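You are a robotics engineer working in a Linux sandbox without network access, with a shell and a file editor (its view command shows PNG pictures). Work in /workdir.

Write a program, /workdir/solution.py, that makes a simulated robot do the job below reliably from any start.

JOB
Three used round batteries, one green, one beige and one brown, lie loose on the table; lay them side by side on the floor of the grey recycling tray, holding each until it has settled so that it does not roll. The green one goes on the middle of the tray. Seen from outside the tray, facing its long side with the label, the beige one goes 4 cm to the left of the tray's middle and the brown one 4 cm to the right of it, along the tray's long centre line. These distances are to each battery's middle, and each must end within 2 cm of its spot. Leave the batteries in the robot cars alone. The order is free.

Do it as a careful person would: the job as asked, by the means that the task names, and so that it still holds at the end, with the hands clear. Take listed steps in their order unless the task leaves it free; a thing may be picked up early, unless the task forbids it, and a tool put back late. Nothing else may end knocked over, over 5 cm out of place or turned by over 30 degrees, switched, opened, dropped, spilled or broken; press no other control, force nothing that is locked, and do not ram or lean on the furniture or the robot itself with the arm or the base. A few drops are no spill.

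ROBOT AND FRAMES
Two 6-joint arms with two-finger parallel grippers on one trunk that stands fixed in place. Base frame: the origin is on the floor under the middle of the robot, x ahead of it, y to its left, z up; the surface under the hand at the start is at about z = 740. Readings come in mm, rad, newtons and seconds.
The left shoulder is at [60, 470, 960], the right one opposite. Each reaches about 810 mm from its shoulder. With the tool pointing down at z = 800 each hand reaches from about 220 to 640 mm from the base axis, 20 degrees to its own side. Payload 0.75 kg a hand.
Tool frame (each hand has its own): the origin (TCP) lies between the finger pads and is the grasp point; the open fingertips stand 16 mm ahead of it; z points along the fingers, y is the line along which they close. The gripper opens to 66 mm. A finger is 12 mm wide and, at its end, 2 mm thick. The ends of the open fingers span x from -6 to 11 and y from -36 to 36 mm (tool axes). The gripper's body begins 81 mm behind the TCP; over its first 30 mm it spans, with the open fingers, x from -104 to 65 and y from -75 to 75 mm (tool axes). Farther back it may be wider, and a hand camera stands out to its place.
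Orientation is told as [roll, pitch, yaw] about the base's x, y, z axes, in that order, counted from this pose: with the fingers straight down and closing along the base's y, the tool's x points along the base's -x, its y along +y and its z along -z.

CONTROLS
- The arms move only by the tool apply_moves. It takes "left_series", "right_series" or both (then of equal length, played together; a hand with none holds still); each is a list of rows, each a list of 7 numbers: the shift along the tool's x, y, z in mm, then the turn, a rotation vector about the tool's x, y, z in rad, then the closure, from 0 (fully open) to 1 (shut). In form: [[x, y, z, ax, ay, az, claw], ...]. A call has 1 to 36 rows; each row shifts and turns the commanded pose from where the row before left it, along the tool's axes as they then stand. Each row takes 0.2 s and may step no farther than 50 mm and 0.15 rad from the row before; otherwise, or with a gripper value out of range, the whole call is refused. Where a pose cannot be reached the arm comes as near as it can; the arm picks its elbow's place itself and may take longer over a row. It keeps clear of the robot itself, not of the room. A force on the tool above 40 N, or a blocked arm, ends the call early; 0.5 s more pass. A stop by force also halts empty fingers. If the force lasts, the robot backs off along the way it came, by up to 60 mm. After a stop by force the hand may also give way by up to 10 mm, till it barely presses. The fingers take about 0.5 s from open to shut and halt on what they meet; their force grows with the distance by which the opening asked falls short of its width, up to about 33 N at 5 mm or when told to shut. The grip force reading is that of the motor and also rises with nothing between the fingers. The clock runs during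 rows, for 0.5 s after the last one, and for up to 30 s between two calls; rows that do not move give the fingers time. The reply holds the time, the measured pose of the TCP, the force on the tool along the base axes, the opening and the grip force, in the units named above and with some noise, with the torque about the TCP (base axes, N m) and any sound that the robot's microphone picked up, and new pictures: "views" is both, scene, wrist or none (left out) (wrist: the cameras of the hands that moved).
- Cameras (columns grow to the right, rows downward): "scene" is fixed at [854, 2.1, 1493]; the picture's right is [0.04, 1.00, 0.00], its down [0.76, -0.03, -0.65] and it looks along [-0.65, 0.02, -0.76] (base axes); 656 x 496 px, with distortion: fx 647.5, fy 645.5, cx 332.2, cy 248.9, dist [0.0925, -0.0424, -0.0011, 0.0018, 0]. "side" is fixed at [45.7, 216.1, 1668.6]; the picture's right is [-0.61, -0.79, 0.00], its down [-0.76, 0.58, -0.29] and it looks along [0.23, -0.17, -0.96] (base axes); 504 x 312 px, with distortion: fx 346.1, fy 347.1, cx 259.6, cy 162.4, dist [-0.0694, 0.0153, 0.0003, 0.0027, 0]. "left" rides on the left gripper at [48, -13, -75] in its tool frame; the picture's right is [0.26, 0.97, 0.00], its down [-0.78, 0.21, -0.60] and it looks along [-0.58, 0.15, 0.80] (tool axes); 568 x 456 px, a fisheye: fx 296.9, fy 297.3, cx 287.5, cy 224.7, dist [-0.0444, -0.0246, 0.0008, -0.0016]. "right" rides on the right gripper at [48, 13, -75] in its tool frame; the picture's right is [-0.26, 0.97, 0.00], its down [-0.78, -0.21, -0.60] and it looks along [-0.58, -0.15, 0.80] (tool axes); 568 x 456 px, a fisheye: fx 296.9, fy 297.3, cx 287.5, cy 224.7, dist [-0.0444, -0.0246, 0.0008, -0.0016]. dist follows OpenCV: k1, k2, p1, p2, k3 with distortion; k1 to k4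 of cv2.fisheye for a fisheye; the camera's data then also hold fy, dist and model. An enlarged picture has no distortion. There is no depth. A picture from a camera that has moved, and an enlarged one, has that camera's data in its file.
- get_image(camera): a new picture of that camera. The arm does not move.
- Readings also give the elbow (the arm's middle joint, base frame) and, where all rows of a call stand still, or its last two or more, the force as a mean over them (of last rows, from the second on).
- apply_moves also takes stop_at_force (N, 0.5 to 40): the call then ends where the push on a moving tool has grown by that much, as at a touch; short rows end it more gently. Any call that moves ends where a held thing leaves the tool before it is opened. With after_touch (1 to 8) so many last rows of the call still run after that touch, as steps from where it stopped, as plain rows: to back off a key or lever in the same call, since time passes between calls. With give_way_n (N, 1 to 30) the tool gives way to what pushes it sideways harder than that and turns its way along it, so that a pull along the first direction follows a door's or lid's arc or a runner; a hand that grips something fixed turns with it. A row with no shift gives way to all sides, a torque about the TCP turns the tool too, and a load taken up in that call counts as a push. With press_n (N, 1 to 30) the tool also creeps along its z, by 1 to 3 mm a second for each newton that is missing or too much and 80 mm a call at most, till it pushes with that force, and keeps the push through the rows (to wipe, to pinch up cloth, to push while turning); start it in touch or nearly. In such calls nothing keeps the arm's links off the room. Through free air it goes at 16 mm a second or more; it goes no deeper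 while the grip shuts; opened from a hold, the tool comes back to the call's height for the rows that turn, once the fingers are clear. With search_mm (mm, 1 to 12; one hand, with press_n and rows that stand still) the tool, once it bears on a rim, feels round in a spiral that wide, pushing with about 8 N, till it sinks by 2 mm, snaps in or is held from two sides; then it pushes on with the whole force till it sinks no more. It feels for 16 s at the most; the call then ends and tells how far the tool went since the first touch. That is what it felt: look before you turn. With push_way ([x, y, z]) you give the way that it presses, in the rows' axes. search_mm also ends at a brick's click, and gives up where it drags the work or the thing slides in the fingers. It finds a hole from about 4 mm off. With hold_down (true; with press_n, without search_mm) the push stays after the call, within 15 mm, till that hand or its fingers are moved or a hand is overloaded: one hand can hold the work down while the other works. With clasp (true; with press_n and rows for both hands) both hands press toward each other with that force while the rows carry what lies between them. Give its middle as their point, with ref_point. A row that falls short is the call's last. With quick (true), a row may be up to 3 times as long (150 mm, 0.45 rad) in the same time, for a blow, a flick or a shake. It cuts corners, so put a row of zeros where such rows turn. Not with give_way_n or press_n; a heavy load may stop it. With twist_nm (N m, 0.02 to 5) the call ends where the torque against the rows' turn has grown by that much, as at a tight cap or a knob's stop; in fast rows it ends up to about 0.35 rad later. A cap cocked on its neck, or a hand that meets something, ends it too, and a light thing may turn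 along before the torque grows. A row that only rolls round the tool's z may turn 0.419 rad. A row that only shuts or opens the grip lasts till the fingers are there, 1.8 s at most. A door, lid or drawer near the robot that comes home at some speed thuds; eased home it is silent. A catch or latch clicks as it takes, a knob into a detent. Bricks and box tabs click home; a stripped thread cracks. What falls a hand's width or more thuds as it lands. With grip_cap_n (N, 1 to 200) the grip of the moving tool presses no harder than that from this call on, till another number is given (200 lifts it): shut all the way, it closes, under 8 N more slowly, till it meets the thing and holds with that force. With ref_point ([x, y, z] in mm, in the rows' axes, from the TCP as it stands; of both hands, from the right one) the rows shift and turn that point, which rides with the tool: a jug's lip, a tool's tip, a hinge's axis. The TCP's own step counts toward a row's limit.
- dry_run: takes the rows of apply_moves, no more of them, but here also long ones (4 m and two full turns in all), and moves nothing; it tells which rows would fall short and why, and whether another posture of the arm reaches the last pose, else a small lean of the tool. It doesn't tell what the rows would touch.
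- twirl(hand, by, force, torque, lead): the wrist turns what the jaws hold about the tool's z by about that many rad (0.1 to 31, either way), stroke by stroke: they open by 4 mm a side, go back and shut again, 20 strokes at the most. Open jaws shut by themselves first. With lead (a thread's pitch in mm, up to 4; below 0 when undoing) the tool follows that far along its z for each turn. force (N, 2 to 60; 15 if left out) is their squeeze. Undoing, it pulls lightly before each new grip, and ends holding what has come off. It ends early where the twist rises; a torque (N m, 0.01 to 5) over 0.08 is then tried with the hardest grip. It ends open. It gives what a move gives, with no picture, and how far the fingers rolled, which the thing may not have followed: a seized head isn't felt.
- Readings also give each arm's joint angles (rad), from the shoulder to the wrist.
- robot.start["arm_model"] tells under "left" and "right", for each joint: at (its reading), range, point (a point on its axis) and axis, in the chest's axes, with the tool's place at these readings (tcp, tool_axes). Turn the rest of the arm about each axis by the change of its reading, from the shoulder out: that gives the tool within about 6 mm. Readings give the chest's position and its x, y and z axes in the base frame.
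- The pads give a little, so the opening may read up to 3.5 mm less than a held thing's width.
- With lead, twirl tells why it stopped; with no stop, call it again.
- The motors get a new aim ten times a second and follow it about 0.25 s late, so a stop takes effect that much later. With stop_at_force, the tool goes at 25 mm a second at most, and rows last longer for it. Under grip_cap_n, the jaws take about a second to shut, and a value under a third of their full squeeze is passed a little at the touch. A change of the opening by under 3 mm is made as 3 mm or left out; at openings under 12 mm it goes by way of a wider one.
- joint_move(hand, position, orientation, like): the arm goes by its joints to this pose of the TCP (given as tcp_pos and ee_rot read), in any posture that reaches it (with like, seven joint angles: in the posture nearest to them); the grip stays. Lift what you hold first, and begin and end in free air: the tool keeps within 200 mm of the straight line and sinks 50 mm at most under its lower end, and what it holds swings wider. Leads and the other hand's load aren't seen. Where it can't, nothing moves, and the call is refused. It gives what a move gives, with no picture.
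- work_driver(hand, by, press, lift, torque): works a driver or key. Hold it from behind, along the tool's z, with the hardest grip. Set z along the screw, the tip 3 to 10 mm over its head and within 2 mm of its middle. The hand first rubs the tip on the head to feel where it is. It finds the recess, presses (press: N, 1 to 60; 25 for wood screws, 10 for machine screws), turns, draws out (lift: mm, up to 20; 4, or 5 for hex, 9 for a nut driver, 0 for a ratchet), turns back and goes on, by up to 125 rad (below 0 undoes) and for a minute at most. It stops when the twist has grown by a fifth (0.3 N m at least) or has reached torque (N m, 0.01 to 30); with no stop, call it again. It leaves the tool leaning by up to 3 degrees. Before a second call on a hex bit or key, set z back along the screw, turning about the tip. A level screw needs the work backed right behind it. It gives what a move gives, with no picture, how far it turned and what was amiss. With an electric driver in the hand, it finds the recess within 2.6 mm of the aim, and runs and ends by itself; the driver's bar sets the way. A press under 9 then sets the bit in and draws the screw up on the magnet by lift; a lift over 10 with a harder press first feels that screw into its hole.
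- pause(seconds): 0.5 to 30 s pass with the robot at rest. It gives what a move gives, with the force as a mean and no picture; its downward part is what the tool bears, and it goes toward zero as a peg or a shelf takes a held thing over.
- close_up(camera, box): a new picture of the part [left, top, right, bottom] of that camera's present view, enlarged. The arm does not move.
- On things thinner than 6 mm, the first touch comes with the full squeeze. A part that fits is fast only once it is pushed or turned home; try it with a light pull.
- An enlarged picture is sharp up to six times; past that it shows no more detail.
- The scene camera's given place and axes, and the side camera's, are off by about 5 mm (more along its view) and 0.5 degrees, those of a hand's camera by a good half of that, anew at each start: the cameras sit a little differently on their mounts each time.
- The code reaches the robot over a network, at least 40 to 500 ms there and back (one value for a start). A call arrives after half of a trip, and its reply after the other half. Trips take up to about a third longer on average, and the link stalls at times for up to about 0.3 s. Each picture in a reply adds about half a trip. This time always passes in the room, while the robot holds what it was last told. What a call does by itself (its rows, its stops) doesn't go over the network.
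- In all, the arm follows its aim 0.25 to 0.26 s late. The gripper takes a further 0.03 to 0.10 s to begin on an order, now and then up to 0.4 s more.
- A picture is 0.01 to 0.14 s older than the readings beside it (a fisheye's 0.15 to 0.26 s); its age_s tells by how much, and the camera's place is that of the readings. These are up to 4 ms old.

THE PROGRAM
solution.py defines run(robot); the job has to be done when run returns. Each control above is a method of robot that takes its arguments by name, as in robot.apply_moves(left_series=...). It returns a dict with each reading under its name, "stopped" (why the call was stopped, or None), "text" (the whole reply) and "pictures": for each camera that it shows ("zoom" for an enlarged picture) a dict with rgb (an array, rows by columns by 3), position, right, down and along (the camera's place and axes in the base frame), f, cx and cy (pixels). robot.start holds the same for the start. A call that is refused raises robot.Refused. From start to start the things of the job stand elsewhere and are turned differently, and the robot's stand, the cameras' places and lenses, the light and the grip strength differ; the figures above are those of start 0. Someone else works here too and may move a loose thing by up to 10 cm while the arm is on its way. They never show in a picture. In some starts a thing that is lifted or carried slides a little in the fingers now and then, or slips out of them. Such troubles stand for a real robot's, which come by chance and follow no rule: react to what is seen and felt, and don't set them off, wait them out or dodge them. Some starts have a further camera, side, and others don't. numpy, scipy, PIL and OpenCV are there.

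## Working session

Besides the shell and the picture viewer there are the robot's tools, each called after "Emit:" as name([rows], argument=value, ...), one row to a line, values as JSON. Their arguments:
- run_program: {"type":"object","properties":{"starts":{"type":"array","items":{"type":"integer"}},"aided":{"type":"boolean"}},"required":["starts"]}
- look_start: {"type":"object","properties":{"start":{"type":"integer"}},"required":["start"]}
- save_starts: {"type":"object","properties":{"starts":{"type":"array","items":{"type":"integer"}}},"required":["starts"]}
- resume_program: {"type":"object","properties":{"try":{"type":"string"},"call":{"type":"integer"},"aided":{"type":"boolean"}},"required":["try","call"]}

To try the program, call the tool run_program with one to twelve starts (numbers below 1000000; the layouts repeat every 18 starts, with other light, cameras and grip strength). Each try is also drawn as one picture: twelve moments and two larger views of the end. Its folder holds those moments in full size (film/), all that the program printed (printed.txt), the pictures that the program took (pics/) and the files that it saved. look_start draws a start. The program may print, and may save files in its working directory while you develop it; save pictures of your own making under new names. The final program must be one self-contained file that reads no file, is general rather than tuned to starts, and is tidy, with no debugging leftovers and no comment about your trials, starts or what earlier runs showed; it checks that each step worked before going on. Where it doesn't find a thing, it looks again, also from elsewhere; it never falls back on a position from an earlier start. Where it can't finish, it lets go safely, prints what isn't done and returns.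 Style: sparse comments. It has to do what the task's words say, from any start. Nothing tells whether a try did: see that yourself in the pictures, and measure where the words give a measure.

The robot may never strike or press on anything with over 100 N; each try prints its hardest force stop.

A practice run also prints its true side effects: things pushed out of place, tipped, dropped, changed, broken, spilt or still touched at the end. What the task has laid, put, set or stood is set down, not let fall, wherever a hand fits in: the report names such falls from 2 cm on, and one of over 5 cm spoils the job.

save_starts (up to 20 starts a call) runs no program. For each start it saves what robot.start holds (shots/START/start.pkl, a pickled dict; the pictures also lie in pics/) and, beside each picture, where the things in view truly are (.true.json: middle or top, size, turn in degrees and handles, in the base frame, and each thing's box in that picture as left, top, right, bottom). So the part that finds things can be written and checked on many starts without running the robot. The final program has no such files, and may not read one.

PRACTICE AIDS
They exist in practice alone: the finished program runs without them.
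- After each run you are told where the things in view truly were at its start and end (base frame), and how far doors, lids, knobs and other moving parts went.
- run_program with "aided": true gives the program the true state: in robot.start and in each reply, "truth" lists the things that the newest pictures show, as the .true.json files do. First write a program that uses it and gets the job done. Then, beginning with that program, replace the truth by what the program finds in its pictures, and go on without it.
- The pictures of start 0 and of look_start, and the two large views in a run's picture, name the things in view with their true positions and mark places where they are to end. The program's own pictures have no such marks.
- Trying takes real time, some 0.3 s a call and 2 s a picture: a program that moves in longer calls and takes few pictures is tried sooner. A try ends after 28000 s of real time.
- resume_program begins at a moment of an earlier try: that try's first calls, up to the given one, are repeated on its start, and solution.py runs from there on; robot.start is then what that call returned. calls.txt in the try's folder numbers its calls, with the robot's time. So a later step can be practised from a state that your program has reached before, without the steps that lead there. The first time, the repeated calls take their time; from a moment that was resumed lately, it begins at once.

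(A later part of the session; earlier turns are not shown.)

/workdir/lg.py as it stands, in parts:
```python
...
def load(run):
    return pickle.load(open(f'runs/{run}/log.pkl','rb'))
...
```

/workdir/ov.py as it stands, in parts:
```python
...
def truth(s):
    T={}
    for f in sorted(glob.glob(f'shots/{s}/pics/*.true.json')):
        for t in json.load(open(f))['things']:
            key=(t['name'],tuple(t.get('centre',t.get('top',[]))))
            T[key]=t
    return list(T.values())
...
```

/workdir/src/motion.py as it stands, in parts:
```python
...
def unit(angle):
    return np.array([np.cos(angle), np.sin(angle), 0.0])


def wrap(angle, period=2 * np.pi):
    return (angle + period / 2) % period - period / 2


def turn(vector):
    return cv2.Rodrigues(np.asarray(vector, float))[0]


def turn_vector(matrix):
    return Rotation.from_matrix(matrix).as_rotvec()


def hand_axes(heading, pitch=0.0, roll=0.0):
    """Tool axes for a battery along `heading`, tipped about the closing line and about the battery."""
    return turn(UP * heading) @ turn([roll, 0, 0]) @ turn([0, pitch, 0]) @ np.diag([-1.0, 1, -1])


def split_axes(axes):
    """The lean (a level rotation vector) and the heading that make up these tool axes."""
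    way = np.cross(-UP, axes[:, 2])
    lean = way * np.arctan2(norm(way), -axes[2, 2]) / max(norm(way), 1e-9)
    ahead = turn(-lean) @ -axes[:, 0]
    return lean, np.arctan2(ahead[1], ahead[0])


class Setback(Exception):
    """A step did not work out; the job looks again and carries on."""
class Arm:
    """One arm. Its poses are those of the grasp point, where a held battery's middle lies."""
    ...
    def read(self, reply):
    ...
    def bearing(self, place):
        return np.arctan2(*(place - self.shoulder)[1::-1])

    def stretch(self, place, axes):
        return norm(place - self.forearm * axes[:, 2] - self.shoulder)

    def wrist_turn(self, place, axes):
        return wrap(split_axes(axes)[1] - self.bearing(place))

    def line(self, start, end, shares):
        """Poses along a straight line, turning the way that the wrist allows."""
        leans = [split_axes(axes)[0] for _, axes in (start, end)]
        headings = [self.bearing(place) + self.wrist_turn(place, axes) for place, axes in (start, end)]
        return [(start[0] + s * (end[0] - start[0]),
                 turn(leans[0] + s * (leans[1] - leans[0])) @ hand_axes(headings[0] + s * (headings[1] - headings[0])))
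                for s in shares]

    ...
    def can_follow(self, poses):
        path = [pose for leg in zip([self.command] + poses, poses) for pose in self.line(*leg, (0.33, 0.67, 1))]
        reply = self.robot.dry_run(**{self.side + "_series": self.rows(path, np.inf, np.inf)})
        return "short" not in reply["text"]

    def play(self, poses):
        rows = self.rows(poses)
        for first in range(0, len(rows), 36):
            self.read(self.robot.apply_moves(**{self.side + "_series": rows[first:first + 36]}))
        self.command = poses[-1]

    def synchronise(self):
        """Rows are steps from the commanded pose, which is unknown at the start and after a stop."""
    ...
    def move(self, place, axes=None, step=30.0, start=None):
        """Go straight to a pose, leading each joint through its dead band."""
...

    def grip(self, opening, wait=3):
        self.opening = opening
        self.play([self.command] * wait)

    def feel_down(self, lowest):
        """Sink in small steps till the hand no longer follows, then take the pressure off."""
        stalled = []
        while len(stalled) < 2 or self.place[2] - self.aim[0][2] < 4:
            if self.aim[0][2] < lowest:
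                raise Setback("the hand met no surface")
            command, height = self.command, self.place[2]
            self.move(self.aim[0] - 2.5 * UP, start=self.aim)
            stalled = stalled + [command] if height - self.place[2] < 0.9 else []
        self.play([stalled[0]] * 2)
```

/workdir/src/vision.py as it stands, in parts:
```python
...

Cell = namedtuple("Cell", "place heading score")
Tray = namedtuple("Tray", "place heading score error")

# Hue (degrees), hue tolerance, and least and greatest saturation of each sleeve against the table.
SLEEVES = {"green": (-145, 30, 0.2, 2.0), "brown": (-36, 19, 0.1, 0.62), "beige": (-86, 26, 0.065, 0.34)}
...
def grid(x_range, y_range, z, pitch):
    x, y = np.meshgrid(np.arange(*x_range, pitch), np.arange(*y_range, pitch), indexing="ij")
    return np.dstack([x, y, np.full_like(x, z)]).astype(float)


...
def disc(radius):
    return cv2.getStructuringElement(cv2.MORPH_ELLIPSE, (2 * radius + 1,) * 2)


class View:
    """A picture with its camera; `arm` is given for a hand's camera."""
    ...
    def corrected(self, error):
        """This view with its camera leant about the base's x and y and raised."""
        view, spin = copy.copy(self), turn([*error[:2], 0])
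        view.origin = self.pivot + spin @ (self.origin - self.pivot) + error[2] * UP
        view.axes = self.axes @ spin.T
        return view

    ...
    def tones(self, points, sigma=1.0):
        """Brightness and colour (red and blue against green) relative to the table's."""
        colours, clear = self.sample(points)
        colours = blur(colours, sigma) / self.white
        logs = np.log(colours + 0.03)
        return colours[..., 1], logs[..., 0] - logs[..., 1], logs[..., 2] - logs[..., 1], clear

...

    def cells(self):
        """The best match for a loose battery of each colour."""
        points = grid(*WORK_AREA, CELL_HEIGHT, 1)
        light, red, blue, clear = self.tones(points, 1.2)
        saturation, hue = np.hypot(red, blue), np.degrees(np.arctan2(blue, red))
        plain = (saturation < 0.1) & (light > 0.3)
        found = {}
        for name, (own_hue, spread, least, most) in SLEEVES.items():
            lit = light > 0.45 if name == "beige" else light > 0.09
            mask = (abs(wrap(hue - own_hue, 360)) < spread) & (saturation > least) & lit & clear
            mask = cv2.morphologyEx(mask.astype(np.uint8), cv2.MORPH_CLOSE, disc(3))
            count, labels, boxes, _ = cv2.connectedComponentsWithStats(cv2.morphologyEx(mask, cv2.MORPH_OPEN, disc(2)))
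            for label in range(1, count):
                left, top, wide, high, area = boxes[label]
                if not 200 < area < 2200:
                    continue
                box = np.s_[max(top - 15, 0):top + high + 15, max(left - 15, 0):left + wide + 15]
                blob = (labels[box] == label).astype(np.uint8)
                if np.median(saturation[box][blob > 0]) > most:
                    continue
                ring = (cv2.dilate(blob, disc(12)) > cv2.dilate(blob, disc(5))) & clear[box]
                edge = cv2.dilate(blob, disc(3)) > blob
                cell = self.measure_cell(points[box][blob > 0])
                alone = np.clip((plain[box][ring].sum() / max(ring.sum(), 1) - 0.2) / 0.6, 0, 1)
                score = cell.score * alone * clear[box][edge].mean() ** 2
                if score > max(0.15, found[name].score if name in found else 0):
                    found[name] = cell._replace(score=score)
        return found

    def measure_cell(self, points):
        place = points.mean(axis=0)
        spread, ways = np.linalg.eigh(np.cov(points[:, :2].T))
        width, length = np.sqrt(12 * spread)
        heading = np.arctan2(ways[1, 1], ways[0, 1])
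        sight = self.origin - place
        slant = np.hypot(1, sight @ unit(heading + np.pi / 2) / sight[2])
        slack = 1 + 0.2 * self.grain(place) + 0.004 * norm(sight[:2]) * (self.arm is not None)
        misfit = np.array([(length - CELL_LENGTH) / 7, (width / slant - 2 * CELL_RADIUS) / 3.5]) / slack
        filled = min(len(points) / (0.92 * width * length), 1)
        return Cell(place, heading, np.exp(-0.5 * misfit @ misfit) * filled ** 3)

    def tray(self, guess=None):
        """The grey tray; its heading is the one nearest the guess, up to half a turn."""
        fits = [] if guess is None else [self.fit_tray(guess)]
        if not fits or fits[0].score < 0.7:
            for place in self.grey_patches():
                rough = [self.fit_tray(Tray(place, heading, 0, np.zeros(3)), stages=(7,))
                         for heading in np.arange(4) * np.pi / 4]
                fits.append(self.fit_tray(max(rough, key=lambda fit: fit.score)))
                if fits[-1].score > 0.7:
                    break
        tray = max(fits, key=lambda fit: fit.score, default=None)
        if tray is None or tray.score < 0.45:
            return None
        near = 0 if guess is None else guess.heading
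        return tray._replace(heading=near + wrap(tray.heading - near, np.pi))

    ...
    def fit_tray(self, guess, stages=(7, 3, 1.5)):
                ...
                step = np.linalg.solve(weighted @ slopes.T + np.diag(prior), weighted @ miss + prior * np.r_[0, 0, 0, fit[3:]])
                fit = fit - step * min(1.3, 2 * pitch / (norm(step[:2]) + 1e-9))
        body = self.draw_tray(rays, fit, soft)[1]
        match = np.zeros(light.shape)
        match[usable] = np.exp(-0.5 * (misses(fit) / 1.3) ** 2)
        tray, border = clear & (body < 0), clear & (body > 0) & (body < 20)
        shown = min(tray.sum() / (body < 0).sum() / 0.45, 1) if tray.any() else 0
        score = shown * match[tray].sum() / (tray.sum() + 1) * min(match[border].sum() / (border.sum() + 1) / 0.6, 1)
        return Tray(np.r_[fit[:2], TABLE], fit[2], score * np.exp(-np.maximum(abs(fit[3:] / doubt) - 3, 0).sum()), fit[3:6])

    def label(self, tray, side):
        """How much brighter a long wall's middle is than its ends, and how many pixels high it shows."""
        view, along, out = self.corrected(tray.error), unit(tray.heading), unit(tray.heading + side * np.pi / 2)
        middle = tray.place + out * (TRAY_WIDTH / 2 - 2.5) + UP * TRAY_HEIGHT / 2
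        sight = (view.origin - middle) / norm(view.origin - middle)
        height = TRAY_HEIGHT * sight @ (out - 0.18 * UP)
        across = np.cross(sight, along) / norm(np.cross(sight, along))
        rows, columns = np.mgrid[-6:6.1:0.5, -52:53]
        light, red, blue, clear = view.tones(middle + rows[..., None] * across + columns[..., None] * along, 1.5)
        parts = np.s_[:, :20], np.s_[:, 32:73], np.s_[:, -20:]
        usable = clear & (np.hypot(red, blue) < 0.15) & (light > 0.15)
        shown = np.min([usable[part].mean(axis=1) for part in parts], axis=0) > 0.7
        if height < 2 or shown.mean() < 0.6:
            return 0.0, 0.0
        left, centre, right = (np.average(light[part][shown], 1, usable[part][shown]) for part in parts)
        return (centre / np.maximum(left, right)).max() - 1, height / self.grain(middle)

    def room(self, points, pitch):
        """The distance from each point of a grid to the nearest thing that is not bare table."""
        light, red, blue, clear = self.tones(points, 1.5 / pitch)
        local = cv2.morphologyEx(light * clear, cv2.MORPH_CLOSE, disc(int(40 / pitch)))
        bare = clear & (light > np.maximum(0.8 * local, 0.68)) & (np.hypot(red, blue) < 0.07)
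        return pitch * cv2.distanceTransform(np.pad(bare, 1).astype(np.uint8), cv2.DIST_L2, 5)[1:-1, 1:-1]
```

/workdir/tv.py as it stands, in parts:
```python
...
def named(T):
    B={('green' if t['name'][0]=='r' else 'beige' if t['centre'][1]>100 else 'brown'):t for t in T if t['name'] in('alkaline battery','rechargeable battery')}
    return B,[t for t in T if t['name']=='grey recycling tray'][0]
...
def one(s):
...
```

View /tmp/a.png

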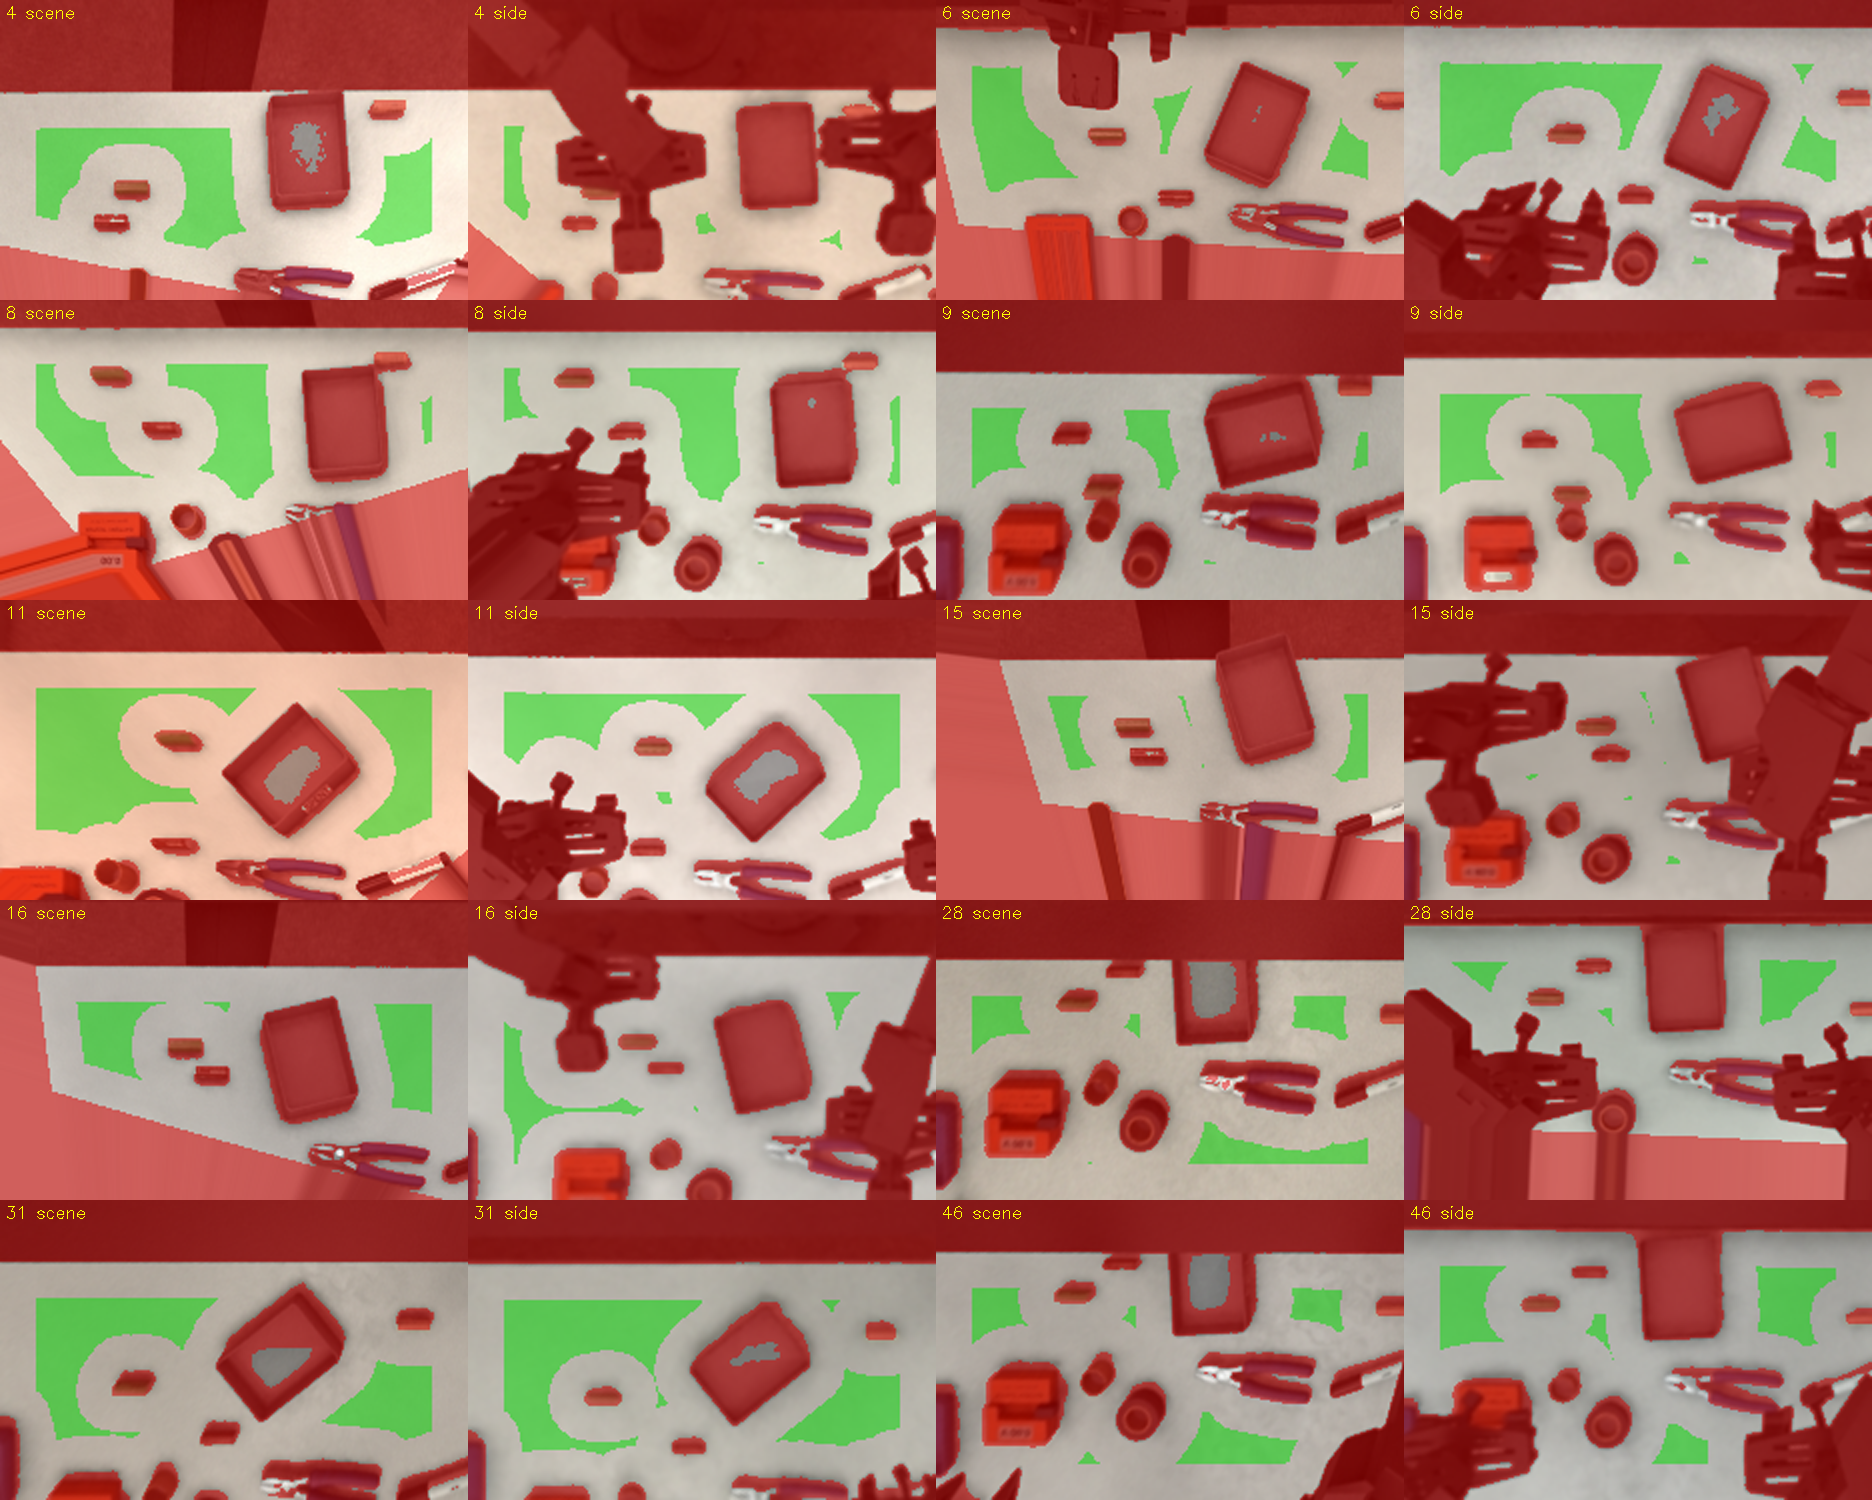

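```bash
cd /workdir && cat > src/head.py <<'EOF'
"""Lay the green, beige and brown batteries side by side in the grey recycling tray."""
import copy
import itertools
from collections import namedtuple

import cv2
import numpy as np
from numpy.linalg import norm
from scipy.ndimage import map_coordinates, shift
from scipy.spatial.transform import Rotation

UP = np.array([0.0, 0.0, 1.0])
TABLE = 740.0
WORK_AREA = (150, 700), (-600, 600)
TRAY_LENGTH, TRAY_WIDTH, TRAY_HEIGHT = 150.0, 110.0, 22.0
CELL_LENGTH, CELL_RADIUS = 50.0, 7.0
CELL_HEIGHT = TABLE + CELL_RADIUS + 2  # between lying on the table and on the tray's floor
SPOTS = {"green": 0.0, "brown": 40.0, "beige": -40.0}  # to the right, seen facing the label
TOLERANCE = 12.0

GRASP_AHEAD = 9.0
FULL_OPENING = 66.0
REACH = 592.0  # shoulder to wrist
TRUNK = 254.0  # least x of the gripper's body beside the trunk
PITCHES = np.radians(np.arange(-30, 31, 3))
ROLLS = np.radians(np.arange(-18, 19, 3))
HIGH, HOVER, CARRY, LOW, NEAR = 125.0, 75.0, 40.0, 30.0, 15.0

Thing = namedtuple("Thing", "place heading score error", defaults=(1.0, (0.0, 0.0, 0.0)))
Plan = namedtuple("Plan", "cost arm name pitch pick put relay")
EOF
python - <<'EOF'
s=open('/workdir/src/vision.py').read()
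s=s.replace('''Cell = namedtuple("Cell", "place heading score")
Tray = namedtuple("Tray", "place heading score error")

''','')
s=s.replace("Tray(place, heading, 0, np.zeros(3))","Thing(place, heading)").replace("return Cell(","return Thing(").replace("return Tray(","return Thing(")
s=s.replace('''    def cells(self):
        """The best match for a loose battery of each colour."""''','''    def cells(self):
        """The matches for a loose battery of each colour."""''')
s=s.replace("        found = {}\n","        found = {name: [] for name in SLEEVES}\n")
s=s.replace('''                if score > max(0.15, found[name].score if name in found else 0):
                    found[name] = cell._replace(score=score)
''','''                if self.arm is not None:
                    score *= np.clip((320 - norm((cell.place - self.pivot)[:2])) / 120, 0, 1)
                if score > 0.25:
                    found[name].append(cell._replace(score=score))
''')
s=s.replace("if tray is None or tray.score < 0.45:","if tray is None or tray.score < 0.55:")
a=s.index('    def room(self')
s=s[:a]+'''    def label_vote(self, tray):
        """Up to 1 where the label is to the right of the tray's heading, down to -1 where it is to the left."""
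        vote = 0.0
        for side in (1, -1):
            contrast, pixels = self.wall(tray, side)
            vote -= side * np.clip((contrast - 0.14) / 0.1, -1, 1) * np.clip((pixels - 3) / 6, 0, 1)
        return vote

    def bare(self, points, pitch):
        """Where a grid of points shows bare table."""
        light, red, blue, clear = self.tones(points, 1.5 / pitch)
        around = cv2.morphologyEx(light * clear, cv2.MORPH_CLOSE, disc(int(40 / pitch)))
        return clear & (light > np.maximum(0.8 * around, 0.68)) & (np.hypot(red, blue) < 0.07)
'''
s=s.replace("def label(self, tray, side)","def wall(self, tray, side)").replace("(np.hypot(red, blue) < 0.15) & (light > 0.15)","(np.hypot(red, blue) < 0.12) & (light > 0.15)")
open('/workdir/src/vision.py','w').write(s)
m=open('/workdir/src/motion.py').read()
m=m.replace('''    def line(self, start''','''    def strains(self, place, heading, margin=0.0):
        """The cost of holding a battery that lies here, for each pitch, way round and roll."""
        pitch, yaw, roll = np.meshgrid(PITCHES, [heading, heading + np.pi], ROLLS, indexing="ij")
        ahead, aside = -np.sin(pitch), np.sin(roll) * np.cos(pitch)
        pointing = np.stack([ahead * np.cos(yaw) - aside * np.sin(yaw), ahead * np.sin(yaw) + aside * np.cos(yaw),
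                             -np.cos(roll) * np.cos(pitch)], axis=-1)
        spare = np.minimum(REACH - norm(place - self.forearm * pointing - self.shoulder, axis=-1),
                           place[0] - 150 * pointing[..., 0] - TRUNK)
        wrist = abs(wrap(yaw - self.bearing(place)))
        cost = (roll / 0.12) ** 2 + (pitch / 0.28) ** 2 + (wrist / 2.2) ** 4 + (np.maximum(20 - spare, 0) / 12) ** 2
        return np.where((spare >= margin) & (wrist < 2.7), cost, np.inf)

    def holds(self, thing, margin=0.0, stay=False):
        """For each pitch, the least cost of holding a battery that lies so, and the heading and roll for it."""
        costs = self.strains(thing.place, thing.heading, margin)
        if stay:
            costs[:, int(unit(thing.heading) @ self.aim[1][:, 0] < 0)] += 3
        flips, rolls = np.divmod(costs.reshape(len(PITCHES), -1).argmin(axis=1), len(ROLLS))
        return costs.min(axis=(1, 2)), thing.heading + np.pi * flips, ROLLS[rolls]

    def above(self, place, axes, height):
        """The pose from which the fingers point at a place, drawn in where that is out of reach."""
        place = place - height * axes[:, 2]
        return place - max(self.stretch(place, axes) - REACH, 0) * unit(self.bearing(place)), axes

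    def line(self, start''')
m=m.replace('''    def grip(self''','''    def rise(self, height):
        if self.place[2] < CELL_HEIGHT + height - 5:
            self.move(*self.above(self.place, self.aim[1], CELL_HEIGHT + height - self.place[2]), step=12)

    def park(self):
        home = np.array([330.0, self.sign * 430, TABLE + 190])
        if norm(self.place - home) > 20:
            self.rise(HOVER)
            self.opening = FULL_OPENING
            self.move(home, hand_axes(-self.sign * 1.0), step=40)

    def holding(self):
        return self.opening == 0 and self.gap > 4

    def grip(self''')
m=m.replace("self.move(self.aim[0] - 2.5 * UP, start=self.aim)","self.move(self.aim[0] + 2.5 * self.aim[1][:, 2], start=self.aim)")
open('/workdir/src/motion.py','w').write(m)
EOF
cat > src/job.py <<'EOF'


# ---------------------------------------------------------------- the job

def agree(one, other, distance=32.0, angle=0.35):
    return norm((one.place - other.place)[:2]) < distance and abs(wrap(one.heading - other.heading, np.pi)) < angle


def offset(thing, places):
    """How far places lie from a thing's middle, along it and across it."""
    return ((places - thing.place) @ turn(UP * thing.heading))[..., :2]


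def spot(tray, name):
    return Thing(np.r_[(tray.place + SPOTS[name] * unit(tray.heading))[:2], CELL_HEIGHT], tray.heading + np.pi / 2)


def plan_move(arm, name, cell, goal, margin=0.0, stay=False):
    """Both grips share their pitch, so that the battery is level at either end."""
    ends = arm.holds(cell, margin, stay), arm.holds(goal, margin)
    costs = ends[0][0] + ends[1][0]
    pitch = costs.argmin()
    pick, put = (hand_axes(headings[pitch], PITCHES[pitch], rolls[pitch]) for _, headings, rolls in ends)
    return Plan(costs[pitch], arm, name, pitch, pick, put, None)


class Job:
    def __init__(self, robot):
        self.robot = robot
        self.arms = {side: Arm(robot, side) for side in ("left", "right")}
        self.cameras = [camera for camera in robot.start["pictures"] if camera not in self.arms]
        self.known = {}
        self.decoys = {name: [] for name in ("tray", *SPOTS)}
        self.laid = set()
        self.label_read = False
        self.origin = None
        self.searches = 0
        self.overview = []

    # -------- looking

    def look(self, camera):
        return View(self.robot.get_image(camera=camera)["pictures"][camera], self.arms.get(camera))

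    def forget(self, name):
        """Drop a sighting that a closer look has not borne out."""
        if name in self.known:
            self.decoys[name].append(self.known.pop(name))
        self.laid.discard(name)
        if name == "tray":
            self.laid.clear()
            self.label_read = False

    def take_in(self, views, names):
        """Take over what distant views show of things that are unknown or no longer where they were."""
        cells = [view.cells() for view in views]
        for name in names:
            old = self.known.get(name)
            seen = [view.tray(old) for view in views] if name == "tray" else sum((found[name] for found in cells), [])
            seen = [thing for thing in seen if thing]
            if old and any(agree(old, thing) for thing in seen):
                continue
            seen = [thing for thing in seen if not any(agree(thing, decoy, 22) for decoy in self.decoys[name])]
            if seen:
                self.forget(name)
                self.known[name] = max(seen, key=lambda thing: thing.score)

    def survey(self):
        self.overview = [self.look(camera) for camera in self.cameras]
        self.take_in(self.overview, self.decoys)

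    def search(self):
        """Sweep the table with the hands' cameras till something that is missing turns up."""
        missing = [name for name in self.decoys if name not in self.known]
        for distance, angle in ((470, 0.95), (450, 0.4), (300, 0.7), (330, 0.0)):
            for arm in self.arms.values():
                way = -arm.sign * angle
                arm.move(arm.shoulder * [1, 1, 0] + distance * unit(way) + (TABLE + 160) * UP, hand_axes(way))
                self.take_in([self.look(camera) for camera in (arm.side, *self.cameras)], missing)
                arm.park()
                if any(name in self.known for name in missing):
                    return
        self.searches += 1
        for name in missing:
            self.decoys[name].clear()

    def sight_tray(self, view):
        """Follow the tray in a close view."""
        tray = view.tray(self.known["tray"])
        if tray:
            if not agree(tray, self.known["tray"]):
                self.forget("tray")
            self.known["tray"] = tray
        return tray

    def label_poses(self):
        tray, poses = self.known["tray"], []
        for arm, side, distance, skew in itertools.product(self.arms.values(), (1, -1), (120, 100, 85), (0, 0.4, -0.4)):
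            out = tray.heading + side * np.pi / 2
            pose = tray.place + distance * unit(out) + 68 * UP, hand_axes(out + np.pi + skew)
            if arm.stretch(*pose) < REACH and abs(arm.wrist_turn(*pose)) < 2.7 and pose[0][0] > TRUNK - 20:
                poses.append((abs(skew) + (120 - distance) / 50 + arm.stretch(*pose) / 1000, side, arm, pose))
        for side in sorted({pose[1] for pose in poses}, key=lambda s: min(p[0] for p in poses if p[1] == s)):
            for _, _, arm, pose in sorted((p for p in poses if p[1] == side), key=lambda p: p[0]):
                if arm.can_follow([pose]):
                    yield arm, pose
                    break

    def read_label(self):
        """Turn the tray's heading so that it points to the right for someone facing the label."""
        old = self.known["tray"]
        trays = [(view, view.tray(old)) for view in self.overview]
        vote = sum(view.label_vote(tray) for view, tray in trays if tray and agree(tray, old))
        for arm, pose in self.label_poses() if abs(vote) < 0.8 else ():
            arm.move(*pose)
            view = self.look(arm.side)
            arm.park()
            tray = self.sight_tray(view)
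            if tray and not agree(tray, old):
                raise Setback("the tray is not where it seemed to be")
            vote += view.label_vote(tray) if tray else 0
            if abs(vote) >= 0.8:
                break
        if abs(vote) < 0.4:
            self.forget("tray")
            raise Setback("the tray's label could not be made out")
        tray = self.known["tray"]
        self.known["tray"] = tray._replace(heading=tray.heading + np.pi * (vote < 0))
        self.label_read = True

    def glance(self, arm):
        """The batteries near the hand; over the tray, also note which of them are on their spots."""
        view, tray = self.look(arm.side), None
        if norm((arm.place - self.known["tray"].place)[:2]) < 110 and arm.place[2] > CELL_HEIGHT + CARRY + 10:
            tray = self.sight_tray(view)
        found = (view.corrected(tray.error) if tray else view).cells()
        cells = {name: max(seen, key=lambda cell: cell.score) for name, seen in found.items() if seen}
        for name, cell in cells.items():
            if tray and self.label_read and norm(offset(tray, cell.place)) < 90:
                self.known[name] = cell
                self.laid.discard(name)
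                if agree(cell, spot(tray, name), TOLERANCE):
                    self.laid.add(name)
        return cells

    def watch(self, arm, name):
        """A battery as the hand's camera shows it once it lies still, or None."""
        last = self.glance(arm).get(name)
        for _ in range(8):
            self.robot.pause(seconds=0.6)
            cell = self.glance(arm).get(name)
            if not cell and not last:
                return None
            if cell and last and agree(cell, last, 1.2, 0.06):
                self.known[name] = cell
                return cell
            last = cell
        self.laid.discard(name)
        raise Setback(f"the {name} battery does not lie still")

    # -------- planning

    def blocked(self, name):
        goal = spot(self.known["tray"], name)
        others = [self.known[other] for other in SPOTS if other != name and other in self.known]
        return any((abs(offset(goal, cell.place + end * unit(cell.heading))) < [34, 22]).all()
                   for cell in others for end in (-22, -11, 0, 11, 22))

    def plan_relay(self, name, onward):
        """A move to free table; with `onward`, to where an arm can take the battery on to its spot."""
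        cell, tray, pitch = self.known[name], self.known["tray"], 3
        points = grid(*WORK_AREA, TABLE, pitch)
        own = (abs(offset(cell, points)) < [38, 24]).all(axis=2)
        clear_of_tray = (abs(offset(tray, points)) > [TRAY_LENGTH / 2, TRAY_WIDTH / 2]).any(axis=2)
        free = [np.pad((view.bare(points, pitch) | own) & clear_of_tray, 1).astype(np.uint8) for view in self.overview]
        room = pitch * np.max([cv2.distanceTransform(mask, cv2.DIST_L2, 5)[1:-1, 1:-1] for mask in free], axis=0)
        sources = [(arm, arm.holds(cell, 8)[0]) for arm in self.arms.values()]
        goals = [(arm, arm.holds(spot(tray, name), 8)[0]) for arm in self.arms.values()]
        options = []
        for index in 4 * np.argwhere(room[::4, ::4] > 32):
            place = np.r_[points[tuple(index)][:2], CELL_HEIGHT]
            if onward and max(norm(place - arm.shoulder) for arm in self.arms.values()) > REACH + 130:
                continue
            for heading in np.arange(6) * np.pi / 6:
                ends = index + np.outer([1, -1], unit(heading)[:2]) * CELL_LENGTH / 2 / pitch
                spare = min(room[tuple(index)] - 20, map_coordinates(room, ends.T, order=1).min() - CELL_RADIUS)
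                if spare < 12:
                    continue
                here = {arm: arm.strains(place, heading, 10).min(axis=(1, 2)) for arm in self.arms.values()}
                cost = (max(36 - spare, 0) / 8) ** 2 + norm(place - cell.place) / 200 + 4
                cost += min((here[arm] + costs).min() for arm, costs in goals) if onward else 0
                options += [(cost + (here[arm] + costs).min(), arm, Thing(place, heading)) for arm, costs in sources]
        if options:
            cost, arm, relay = min(options, key=lambda option: option[0])
            yield plan_move(arm, name, cell, relay)._replace(cost=cost, relay=relay)

    def choose(self):
        """The easiest move that brings a battery nearer its spot, or None."""
        todo = [name for name in SPOTS if name in self.known and name not in self.laid]
        ready = [name for name in todo if not self.blocked(name)]
        plans = [plan_move(arm, name, self.known[name], spot(self.known["tray"], name), 8)
                 for name in ready for arm in self.arms.values()]
        if min((plan.cost for plan in plans), default=np.inf) > 6:
            inside = [name for name in todo if norm(offset(self.known["tray"], self.known[name].place)) < 80]
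            plans += [plan for name in ready or inside for plan in self.plan_relay(name, bool(ready))]
        for plan in sorted(plans, key=lambda plan: plan.cost):
            if np.isfinite(plan.cost):
                start, end, arm = self.known[plan.name].place, self.goal(plan).place, plan.arm
                if arm.can_follow([arm.above(start, plan.pick, HOVER), (start - 8 * UP, plan.pick),
                                   (start + CARRY * UP, plan.pick), (end + CARRY * UP, plan.put), (end - 4 * UP, plan.put)]):
                    return plan
        return None

    def goal(self, plan):
        return plan.relay or spot(self.known["tray"], plan.name)

    # -------- handling

    def line_up(self, plan):
        """Bring the open fingers over the battery by the hand's camera; None if it is already on its spot."""
        arm, name, height = plan.arm, plan.name, HOVER
        for _ in range(9):
            aim = self.known[name]
            arm.move(*arm.above(aim.place, plan.pick, height), step=30 if height > LOW else 15)
            cell = self.watch(arm, name)
            if name in self.laid:
                return None
            if not cell:
                if height == HIGH:
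                    self.forget(name)
                    raise Setback(f"the {name} battery is not where it was seen")
                height = HOVER if height == LOW else HIGH
                arm.rise(CARRY)
                arm.opening = FULL_OPENING
                continue
            pointed = arm.place + arm.axes[:, 2] * (CELL_HEIGHT - arm.place[2]) / arm.axes[2, 2]
            if height == LOW and agree(cell, aim, 6, 0.08) and (abs(offset(cell, pointed)) < [5, 2.5]).all():
                return plan
            plan = plan_move(arm, name, cell, self.goal(plan), stay=True)._replace(relay=plan.relay)
            if not np.isfinite(plan.cost):
                raise Setback(f"the {name} battery needs another approach")
            if agree(cell, aim, 25, 0.3) and norm(turn_vector(plan.pick @ arm.axes.T)) < 0.4 and height < HIGH:
                height, arm.opening = LOW, self.opening_for(cell)
            else:
                height = HOVER
                arm.rise(HOVER)
        raise Setback(f"the hand could not be lined up with the {name} battery")

    def opening_for(self, cell):
        """As wide as the room on both sides of the battery allows."""
        points = cell.place + grid((-12, 13), (-30, 31), TABLE - CELL_HEIGHT, 3) @ turn(UP * cell.heading).T
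        beside = np.r_[0:4, -4:0]
        roomy = any(view.bare(points, 3)[:, beside].all() for view in self.overview)
        return 36.0 if roomy else 30.0

    def pick(self, plan):
        arm, name, opening = plan.arm, plan.name, plan.arm.opening
        cell = self.known[name]
        arm.move(cell.place - NEAR * arm.aim[1][:, 2], step=8)
        arm.feel_down(CELL_HEIGHT - 20)
        seen = self.glance(arm).get(name, cell)
        askew = abs(wrap(seen.heading - cell.heading, np.pi)) > 0.25 or (abs(offset(seen, arm.place)) > [15, 8]).any()
        if askew or arm.place[2] > CELL_HEIGHT + 12:
            raise Setback(f"the fingers did not come down on both sides of the {name} battery")
        self.origin = arm.place, arm.aim[1]
        arm.grip(0, 5)
        for _ in range(3):
            if arm.gap > 2 * CELL_RADIUS + 2:
                arm.move(arm.place + 1.5 * UP)
        if abs(arm.gap - 2 * CELL_RADIUS + 1) > 3:
            arm.grip(opening)
            raise Setback(f"the fingers did not close on the {name} battery")
        del self.known[name]
        arm.move(arm.place + CARRY * UP, step=10)

    def carry(self, plan):
        """Bring the battery over its goal, following the tray by the hand's camera."""
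        arm = plan.arm
        for attempt in range(6):
            goal = self.goal(plan)
            costs, headings, rolls = arm.holds(goal, stay=attempt > 0)
            if not np.isfinite(costs[plan.pitch]):
                raise Setback(f"the {plan.name} battery's spot needs another grip")
            axes = hand_axes(headings[plan.pitch], PITCHES[plan.pitch], rolls[plan.pitch])
            arm.move(goal.place + CARRY * UP, axes, step=24)
            if not arm.holding():
                raise Setback(f"the {plan.name} battery slipped out")
            if plan.relay:
                return goal.place, axes
            if not self.sight_tray(self.look(arm.side)):
                self.take_in([self.look(camera) for camera in self.cameras], ["tray"])
            elif agree(self.goal(plan), goal, 6, 0.06):
                return self.goal(plan).place, axes
        raise Setback("the tray could not be made out from above")

    def set_down(self, arm, place, axes, highest=12.0):
        arm.move(place - NEAR * axes[:, 2], axes, step=8)
        arm.feel_down(CELL_HEIGHT - 20)
        if arm.place[2] > CELL_HEIGHT + highest:
            raise Setback("something is under the battery")
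        self.robot.pause(seconds=1.0)
        # The fingers stay close on both sides till the battery has come to rest.
        arm.grip(19, 8)
        arm.grip(26, 4)
        arm.move(arm.place - 20 * axes[:, 2], step=5)
        arm.rise(CARRY + 5)
        arm.opening = FULL_OPENING

    def transfer(self, plan):
        plan = self.line_up(plan)
        if plan:
            self.pick(plan)
            place, axes = self.carry(plan)
            self.set_down(plan.arm, place, axes)
            self.known[plan.name] = self.goal(plan)
            self.decoys[plan.name].clear()
            plan.arm.move(*plan.arm.above(place, axes, HOVER + 15))
            self.watch(plan.arm, plan.name)

    def clear_hands(self, highest=12.0):
        """Put back what a hand still holds and take both hands out of the way."""
        for arm in self.arms.values():
            if not arm.in_step:
                if arm.place[2] < CELL_HEIGHT + LOW:
                    arm.play([(arm.place + LOW * share * UP, arm.axes) for share in (0.3, 0.6, 1, 1)])
                arm.synchronise()
            if arm.holding():
                place, axes = self.origin
                arm.rise(CARRY)
                arm.move(place + CARRY * UP, axes, step=24)
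                self.set_down(arm, place, axes, highest)
            arm.park()

    def advance(self):
        """One round of looking and acting. False when there is nothing more to do."""
        self.clear_hands()
        self.survey()
        if len(self.laid) == len(SPOTS):
            return False
        if "tray" in self.known:
            if not self.label_read:
                self.read_label()
            plan = self.choose()
            if plan:
                self.transfer(plan)
                return True
        if len(self.known) == len(self.decoys) or self.searches >= 2:
            return False
        self.search()
        return True


def run(robot):
    job = Job(robot)
    job.take_in([View(robot.start["pictures"][camera]) for camera in job.cameras], job.decoys)
    for _ in range(20):
        try:
            if not job.advance():
                break
        except (Setback, robot.Refused) as setback:
            print(f"Setback: {setback}")
    for _ in range(2):
        try:
            job.clear_hands(highest=np.inf)
            break
        except (Setback, robot.Refused) as setback:
            print(f"Setback: {setback}")
    undone = [name for name in SPOTS if name not in job.laid]
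    print(f"Not done: not seen on its spot in the tray: {', '.join(undone)}." if undone else "All three batteries are laid.")
EOF
cat > src/debug.py <<'EOF'


import pickle as _pk, types as _ty
np.set_printoptions(precision=1, suppress=True, linewidth=200)
_LOG = []; _S = {'t': 0, 'truth': None}
def _p(*a): print(f"[{_S['t']:.0f}]", *a)
def _th(t): return None if t is None else f"{t.place[:2]} {np.degrees(t.heading):.0f}d s{t.score:.2f}"
def _wrap(cls, name, before=None, after=None):
    f = getattr(cls, name)
    def g(self, *a, **k):
        if before: before(self, *a, **k)
        r = f(self, *a, **k)
        if after: after(self, r, *a, **k)
        return r
    setattr(cls, name, g)
def _read(self, reply):
    _S['t'] = reply.get('t', 0)
_wrap(Arm, 'read', _read)
def _look(self, camera):
    r = self.robot.get_image(camera=camera); a = self.arms.get(camera); _S['truth'] = r.get('truth')
    _LOG.append((f"{_S['t']:.0f}", camera, r['pictures'][camera], r.get('truth'), {s: (a.place, a.axes, a.gap) for s, a in self.arms.items()}))
    return View(r['pictures'][camera], a)
Job.look = _look
_wrap(Job, 'survey', None, lambda s, r: _p('survey', {n: _th(t) for n, t in s.known.items()}, s.laid))
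_wrap(Job, 'search', lambda s: _p('SEARCH'))
_wrap(Job, 'forget', lambda s, n: n in s.known and _p('FORGET', n, _th(s.known[n])))
_wrap(View, 'label_vote', None, lambda s, r, t: _p('vote', s.arm and s.arm.side, f'{r:.2f}', np.round([s.wall(t, 1), s.wall(t, -1)], 2).tolist(), _th(t)))
def _ang(R): return np.degrees(split_axes(R)[0][:2]), round(np.degrees(split_axes(R)[1]))
_wrap(Job, 'choose', None, lambda s, r: _p('PLAN', r and (r.name, r.arm.side, round(r.cost, 1), round(np.degrees(PITCHES[r.pitch])), *_ang(r.pick), *_ang(r.put), _th(r.relay))))
_wrap(Arm, 'can_follow', None, lambda s, r, p: r or _p('CANNOT', s.side, [q[0] for q in p]))
_wrap(Job, 'sight_tray', None, lambda s, r, v: _p(f'  #{len(_LOG)-1} tray', _th(r), r and np.r_[np.degrees(r.error[:2]), r.error[2]]))
def _gl(s, r, arm):
    _p(f'  #{len(_LOG)-1} at', arm.place, 'err', arm.place - arm.aim[0], f'gap {arm.gap:.0f}', {n: _th(t) + f' off{offset(t, arm.place)}' for n, t in r.items() if norm(t.place - arm.place) < 140}, s.laid or '')
_wrap(Job, 'glance', None, _gl)
_wrap(Arm, 'feel_down', None, lambda s, r, l: _p('  touch', s.place, 'err', s.place - s.aim[0], f'gap {s.gap:.1f}'))
_wrap(Arm, 'grip', None, lambda s, r, o, *a: o == 0 and _p('  shut', s.place, f'gap {s.gap:.1f}'))
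_run = run
def run(robot):
    try: _run(robot)
    finally:
        for e in _LOG: e[2]['rgb'] = cv2.imencode('.png', e[2]['rgb'])[1]
        _pk.dump(_LOG, open('log.pkl', 'wb'))
EOF
cat > build.sh <<'EOF'
cd /workdir; { cat src/head.py src/motion.py; printf '\n\n'; cat src/vision.py src/job.py; [ "$1" = final ] || cat src/debug.py; } > solution.py; python -m pyflakes solution.py 2>/dev/null; python -c "import ast;ast.parse(open('solution.py').read())"
EOF
head -5 src/motion.py; sh build.sh; cat > t6.py <<'EOF'
from tv import *
exec(open('src/job.py').read())
class R:
    def __init__(s,d): s.start=d
    def dry_run(s,**k): return {'text':'ok'}
for s in range(18):
    d=pickle.load(open(f'shots/{s}/start.pkl','rb'));j=Job(R(d));j.overview=[View(d['pictures'][c]) for c in j.cameras];j.take_in(j.overview,j.decoys)
    B,tr=named(truth(s));t=j.known['tray'];j.known['tray']=t._replace(heading=t.heading+np.pi*(abs(wrap(t.heading-np.radians(tr['yaw'])))>1.5))
    out=f"{s} label {[(a.side[0],p[0][:2].round().tolist()) for a,p in j.label_poses()]}";t0=time.time()
    for _ in range(6):
        p=j.choose()
        if not p: break
        ro=lambda R:round(np.degrees(np.arcsin(R[2,1])))
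        out+=f" | {p.name} {p.arm.side[0]} c{p.cost:.1f} p{np.degrees(PITCHES[p.pitch]):.0f} r{ro(p.pick)},{ro(p.put)}"+(f" ->{p.relay.place[:2]} {np.degrees(p.relay.heading):.0f}" if p.relay else '')
        j.known[p.name]=j.goal(p)
        if not p.relay: j.laid.add(p.name)
    print(out,'' if len(j.laid)==3 else 'FAIL',round(time.time()-t0,1))
EOF
export OMP_NUM_THREADS=1 OPENBLAS_NUM_THREADS=1; python t6.py
```

```text
# ---------------------------------------------------------------- arms

def unit(angle):
    return np.array([np.cos(angle), np.sin(angle), 0.0])

0 label [('l', [257.0, 97.0])] | beige l c0.0 p0 r0,0 | green r c1.2 p0 r0,6 | brown r c6.3 p-6 r0,15  0.2
1 label [('l', [339.0, 163.0]), ('r', [372.0, -75.0])] | brown r c0.1 p0 r0,0 | beige l c0.1 p0 r0,0 | green r c0.4 p-6 r0,0  0.0
2 label [('l', [404.0, 9.0])] | beige l c0.0 p0 r0,0 | green r c0.2 p0 r0,0 | brown r c0.2 p0 r0,0  0.0
3 label [('l', [323.0, 94.0]), ('r', [383.0, -138.0])] | green r c0.0 p0 r0,0 | brown r c0.1 p0 r0,0 | beige l c0.1 p0 r0,0  0.0
4 label [('l', [375.0, 229.0]), ('r', [391.0, -11.0])] | beige l c0.0 p0 r0,0 | brown r c3.4 p-18 r0,-3 | green r c6.0 p-24 r0,-6  0.0
5 label [('l', [382.0, 144.0]), ('r', [345.0, -94.0])] | beige l c0.1 p0 r0,0 | green r c0.1 p-3 r0,0 | brown r c0.5 p-6 r0,-3  0.0
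6 label [('l', [390.0, 239.0]), ('l', [297.0, 18.0])] | beige l c0.1 p0 r0,0 | brown l c0.8 p-6 r3,0 | green l c2.8 p-18 r3,0  0.0
7 label [('l', [382.0, 175.0]), ('r', [352.0, -64.0])] | beige l c0.0 p0 r0,0 | brown r c0.3 p-6 r0,0 | green r c0.9 p-9 r0,-3  0.0
8 label [('l', [337.0, 287.0]), ('l', [356.0, 48.0])] | beige l c1.9 p0 r-9,0 | brown l c3.8 p-21 r3,0 | green r c4.9 p0 r3,0 ->[282. -60.] 90 | green l c0.1 p0 r0,0  0.5
9 label [('l', [461.0, 167.0]), ('l', [248.0, 112.0])] | beige l c0.1 p0 r0,0 | brown r c4.6 p0 r0,0 ->[306. -48.] 90 | brown l c0.1 p0 r0,0 | green r c4.7 p0 r0,0 ->[366. -12.] 90 | green l c0.1 p0 r0,0  1.0
10 label [('l', [263.0, 188.0]), ('r', [277.0, -52.0])] | beige l c0.1 p0 r0,0 | green r c0.2 p-3 r0,0 | brown r c6.0 p-9 r6,12  0.3
11 label [('l', [328.0, 14.0]), ('l', [504.0, 177.0])] | beige l c0.4 p0 r0,0 | green l c2.4 p-15 r3,0 | brown r c6.0 p-6 r-3,0 ->[330.  12.] 90 | brown l c0.3 p0 r0,0  0.4
12 label [('l', [341.0, 193.0]), ('r', [313.0, -45.0])] | beige l c0.0 p0 r0,0 | green r c0.7 p-9 r0,0 | brown r c1.5 p-12 r0,-3  0.0
13 label [('r', [292.0, -11.0]), ('l', [479.0, 140.0])] | beige l c0.3 p0 r0,0 | green r c1.9 p-15 r0,0 | brown r c3.4 p-18 r-3,3  0.0
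14 label [('l', [416.0, 9.0]), ('r', [241.0, -125.0])] | green r c0.0 p0 r0,0 | brown r c0.1 p0 r0,0 | beige l c5.3 p-3 r0,15  0.0
15 label [('l', [281.0, 256.0]), ('r', [349.0, 26.0])] | beige l c0.1 p0 r0,0 | green l c0.5 p-6 r0,0 | brown l c0.7 p-6 r3,0  0.0
16 label [('l', [374.0, 225.0]), ('l', [423.0, 26.0])] | beige l c0.2 p0 r0,0 | brown l c1.4 p-12 r3,0 | green l c2.1 p-15 r3,0  0.0
17 label [('l', [262.0, 89.0]), ('r', [418.0, -94.0])] | beige l c0.2 p0 r-3,0 | green r c0.3 p0 r0,0 | brown r c0.3 p0 r0,-3  0.0
```

```bash
cd /workdir && python - <<'EOF'
s=open('src/debug.py').read()
s=s.replace('''def _p(*a): print(f"[{_S['t']:.0f}]", *a)''','''_F = open('debug.txt', 'w'); _print = print
def _p(*a): _print(f"[{_S['t']:.0f}]", *a, file=_F, flush=True)
def print(*a): _print(*a); _p('PRINT', *a)''')
open('src/debug.py','w').write(s)
EOF
sh build.sh
```

```text
(no output)
```

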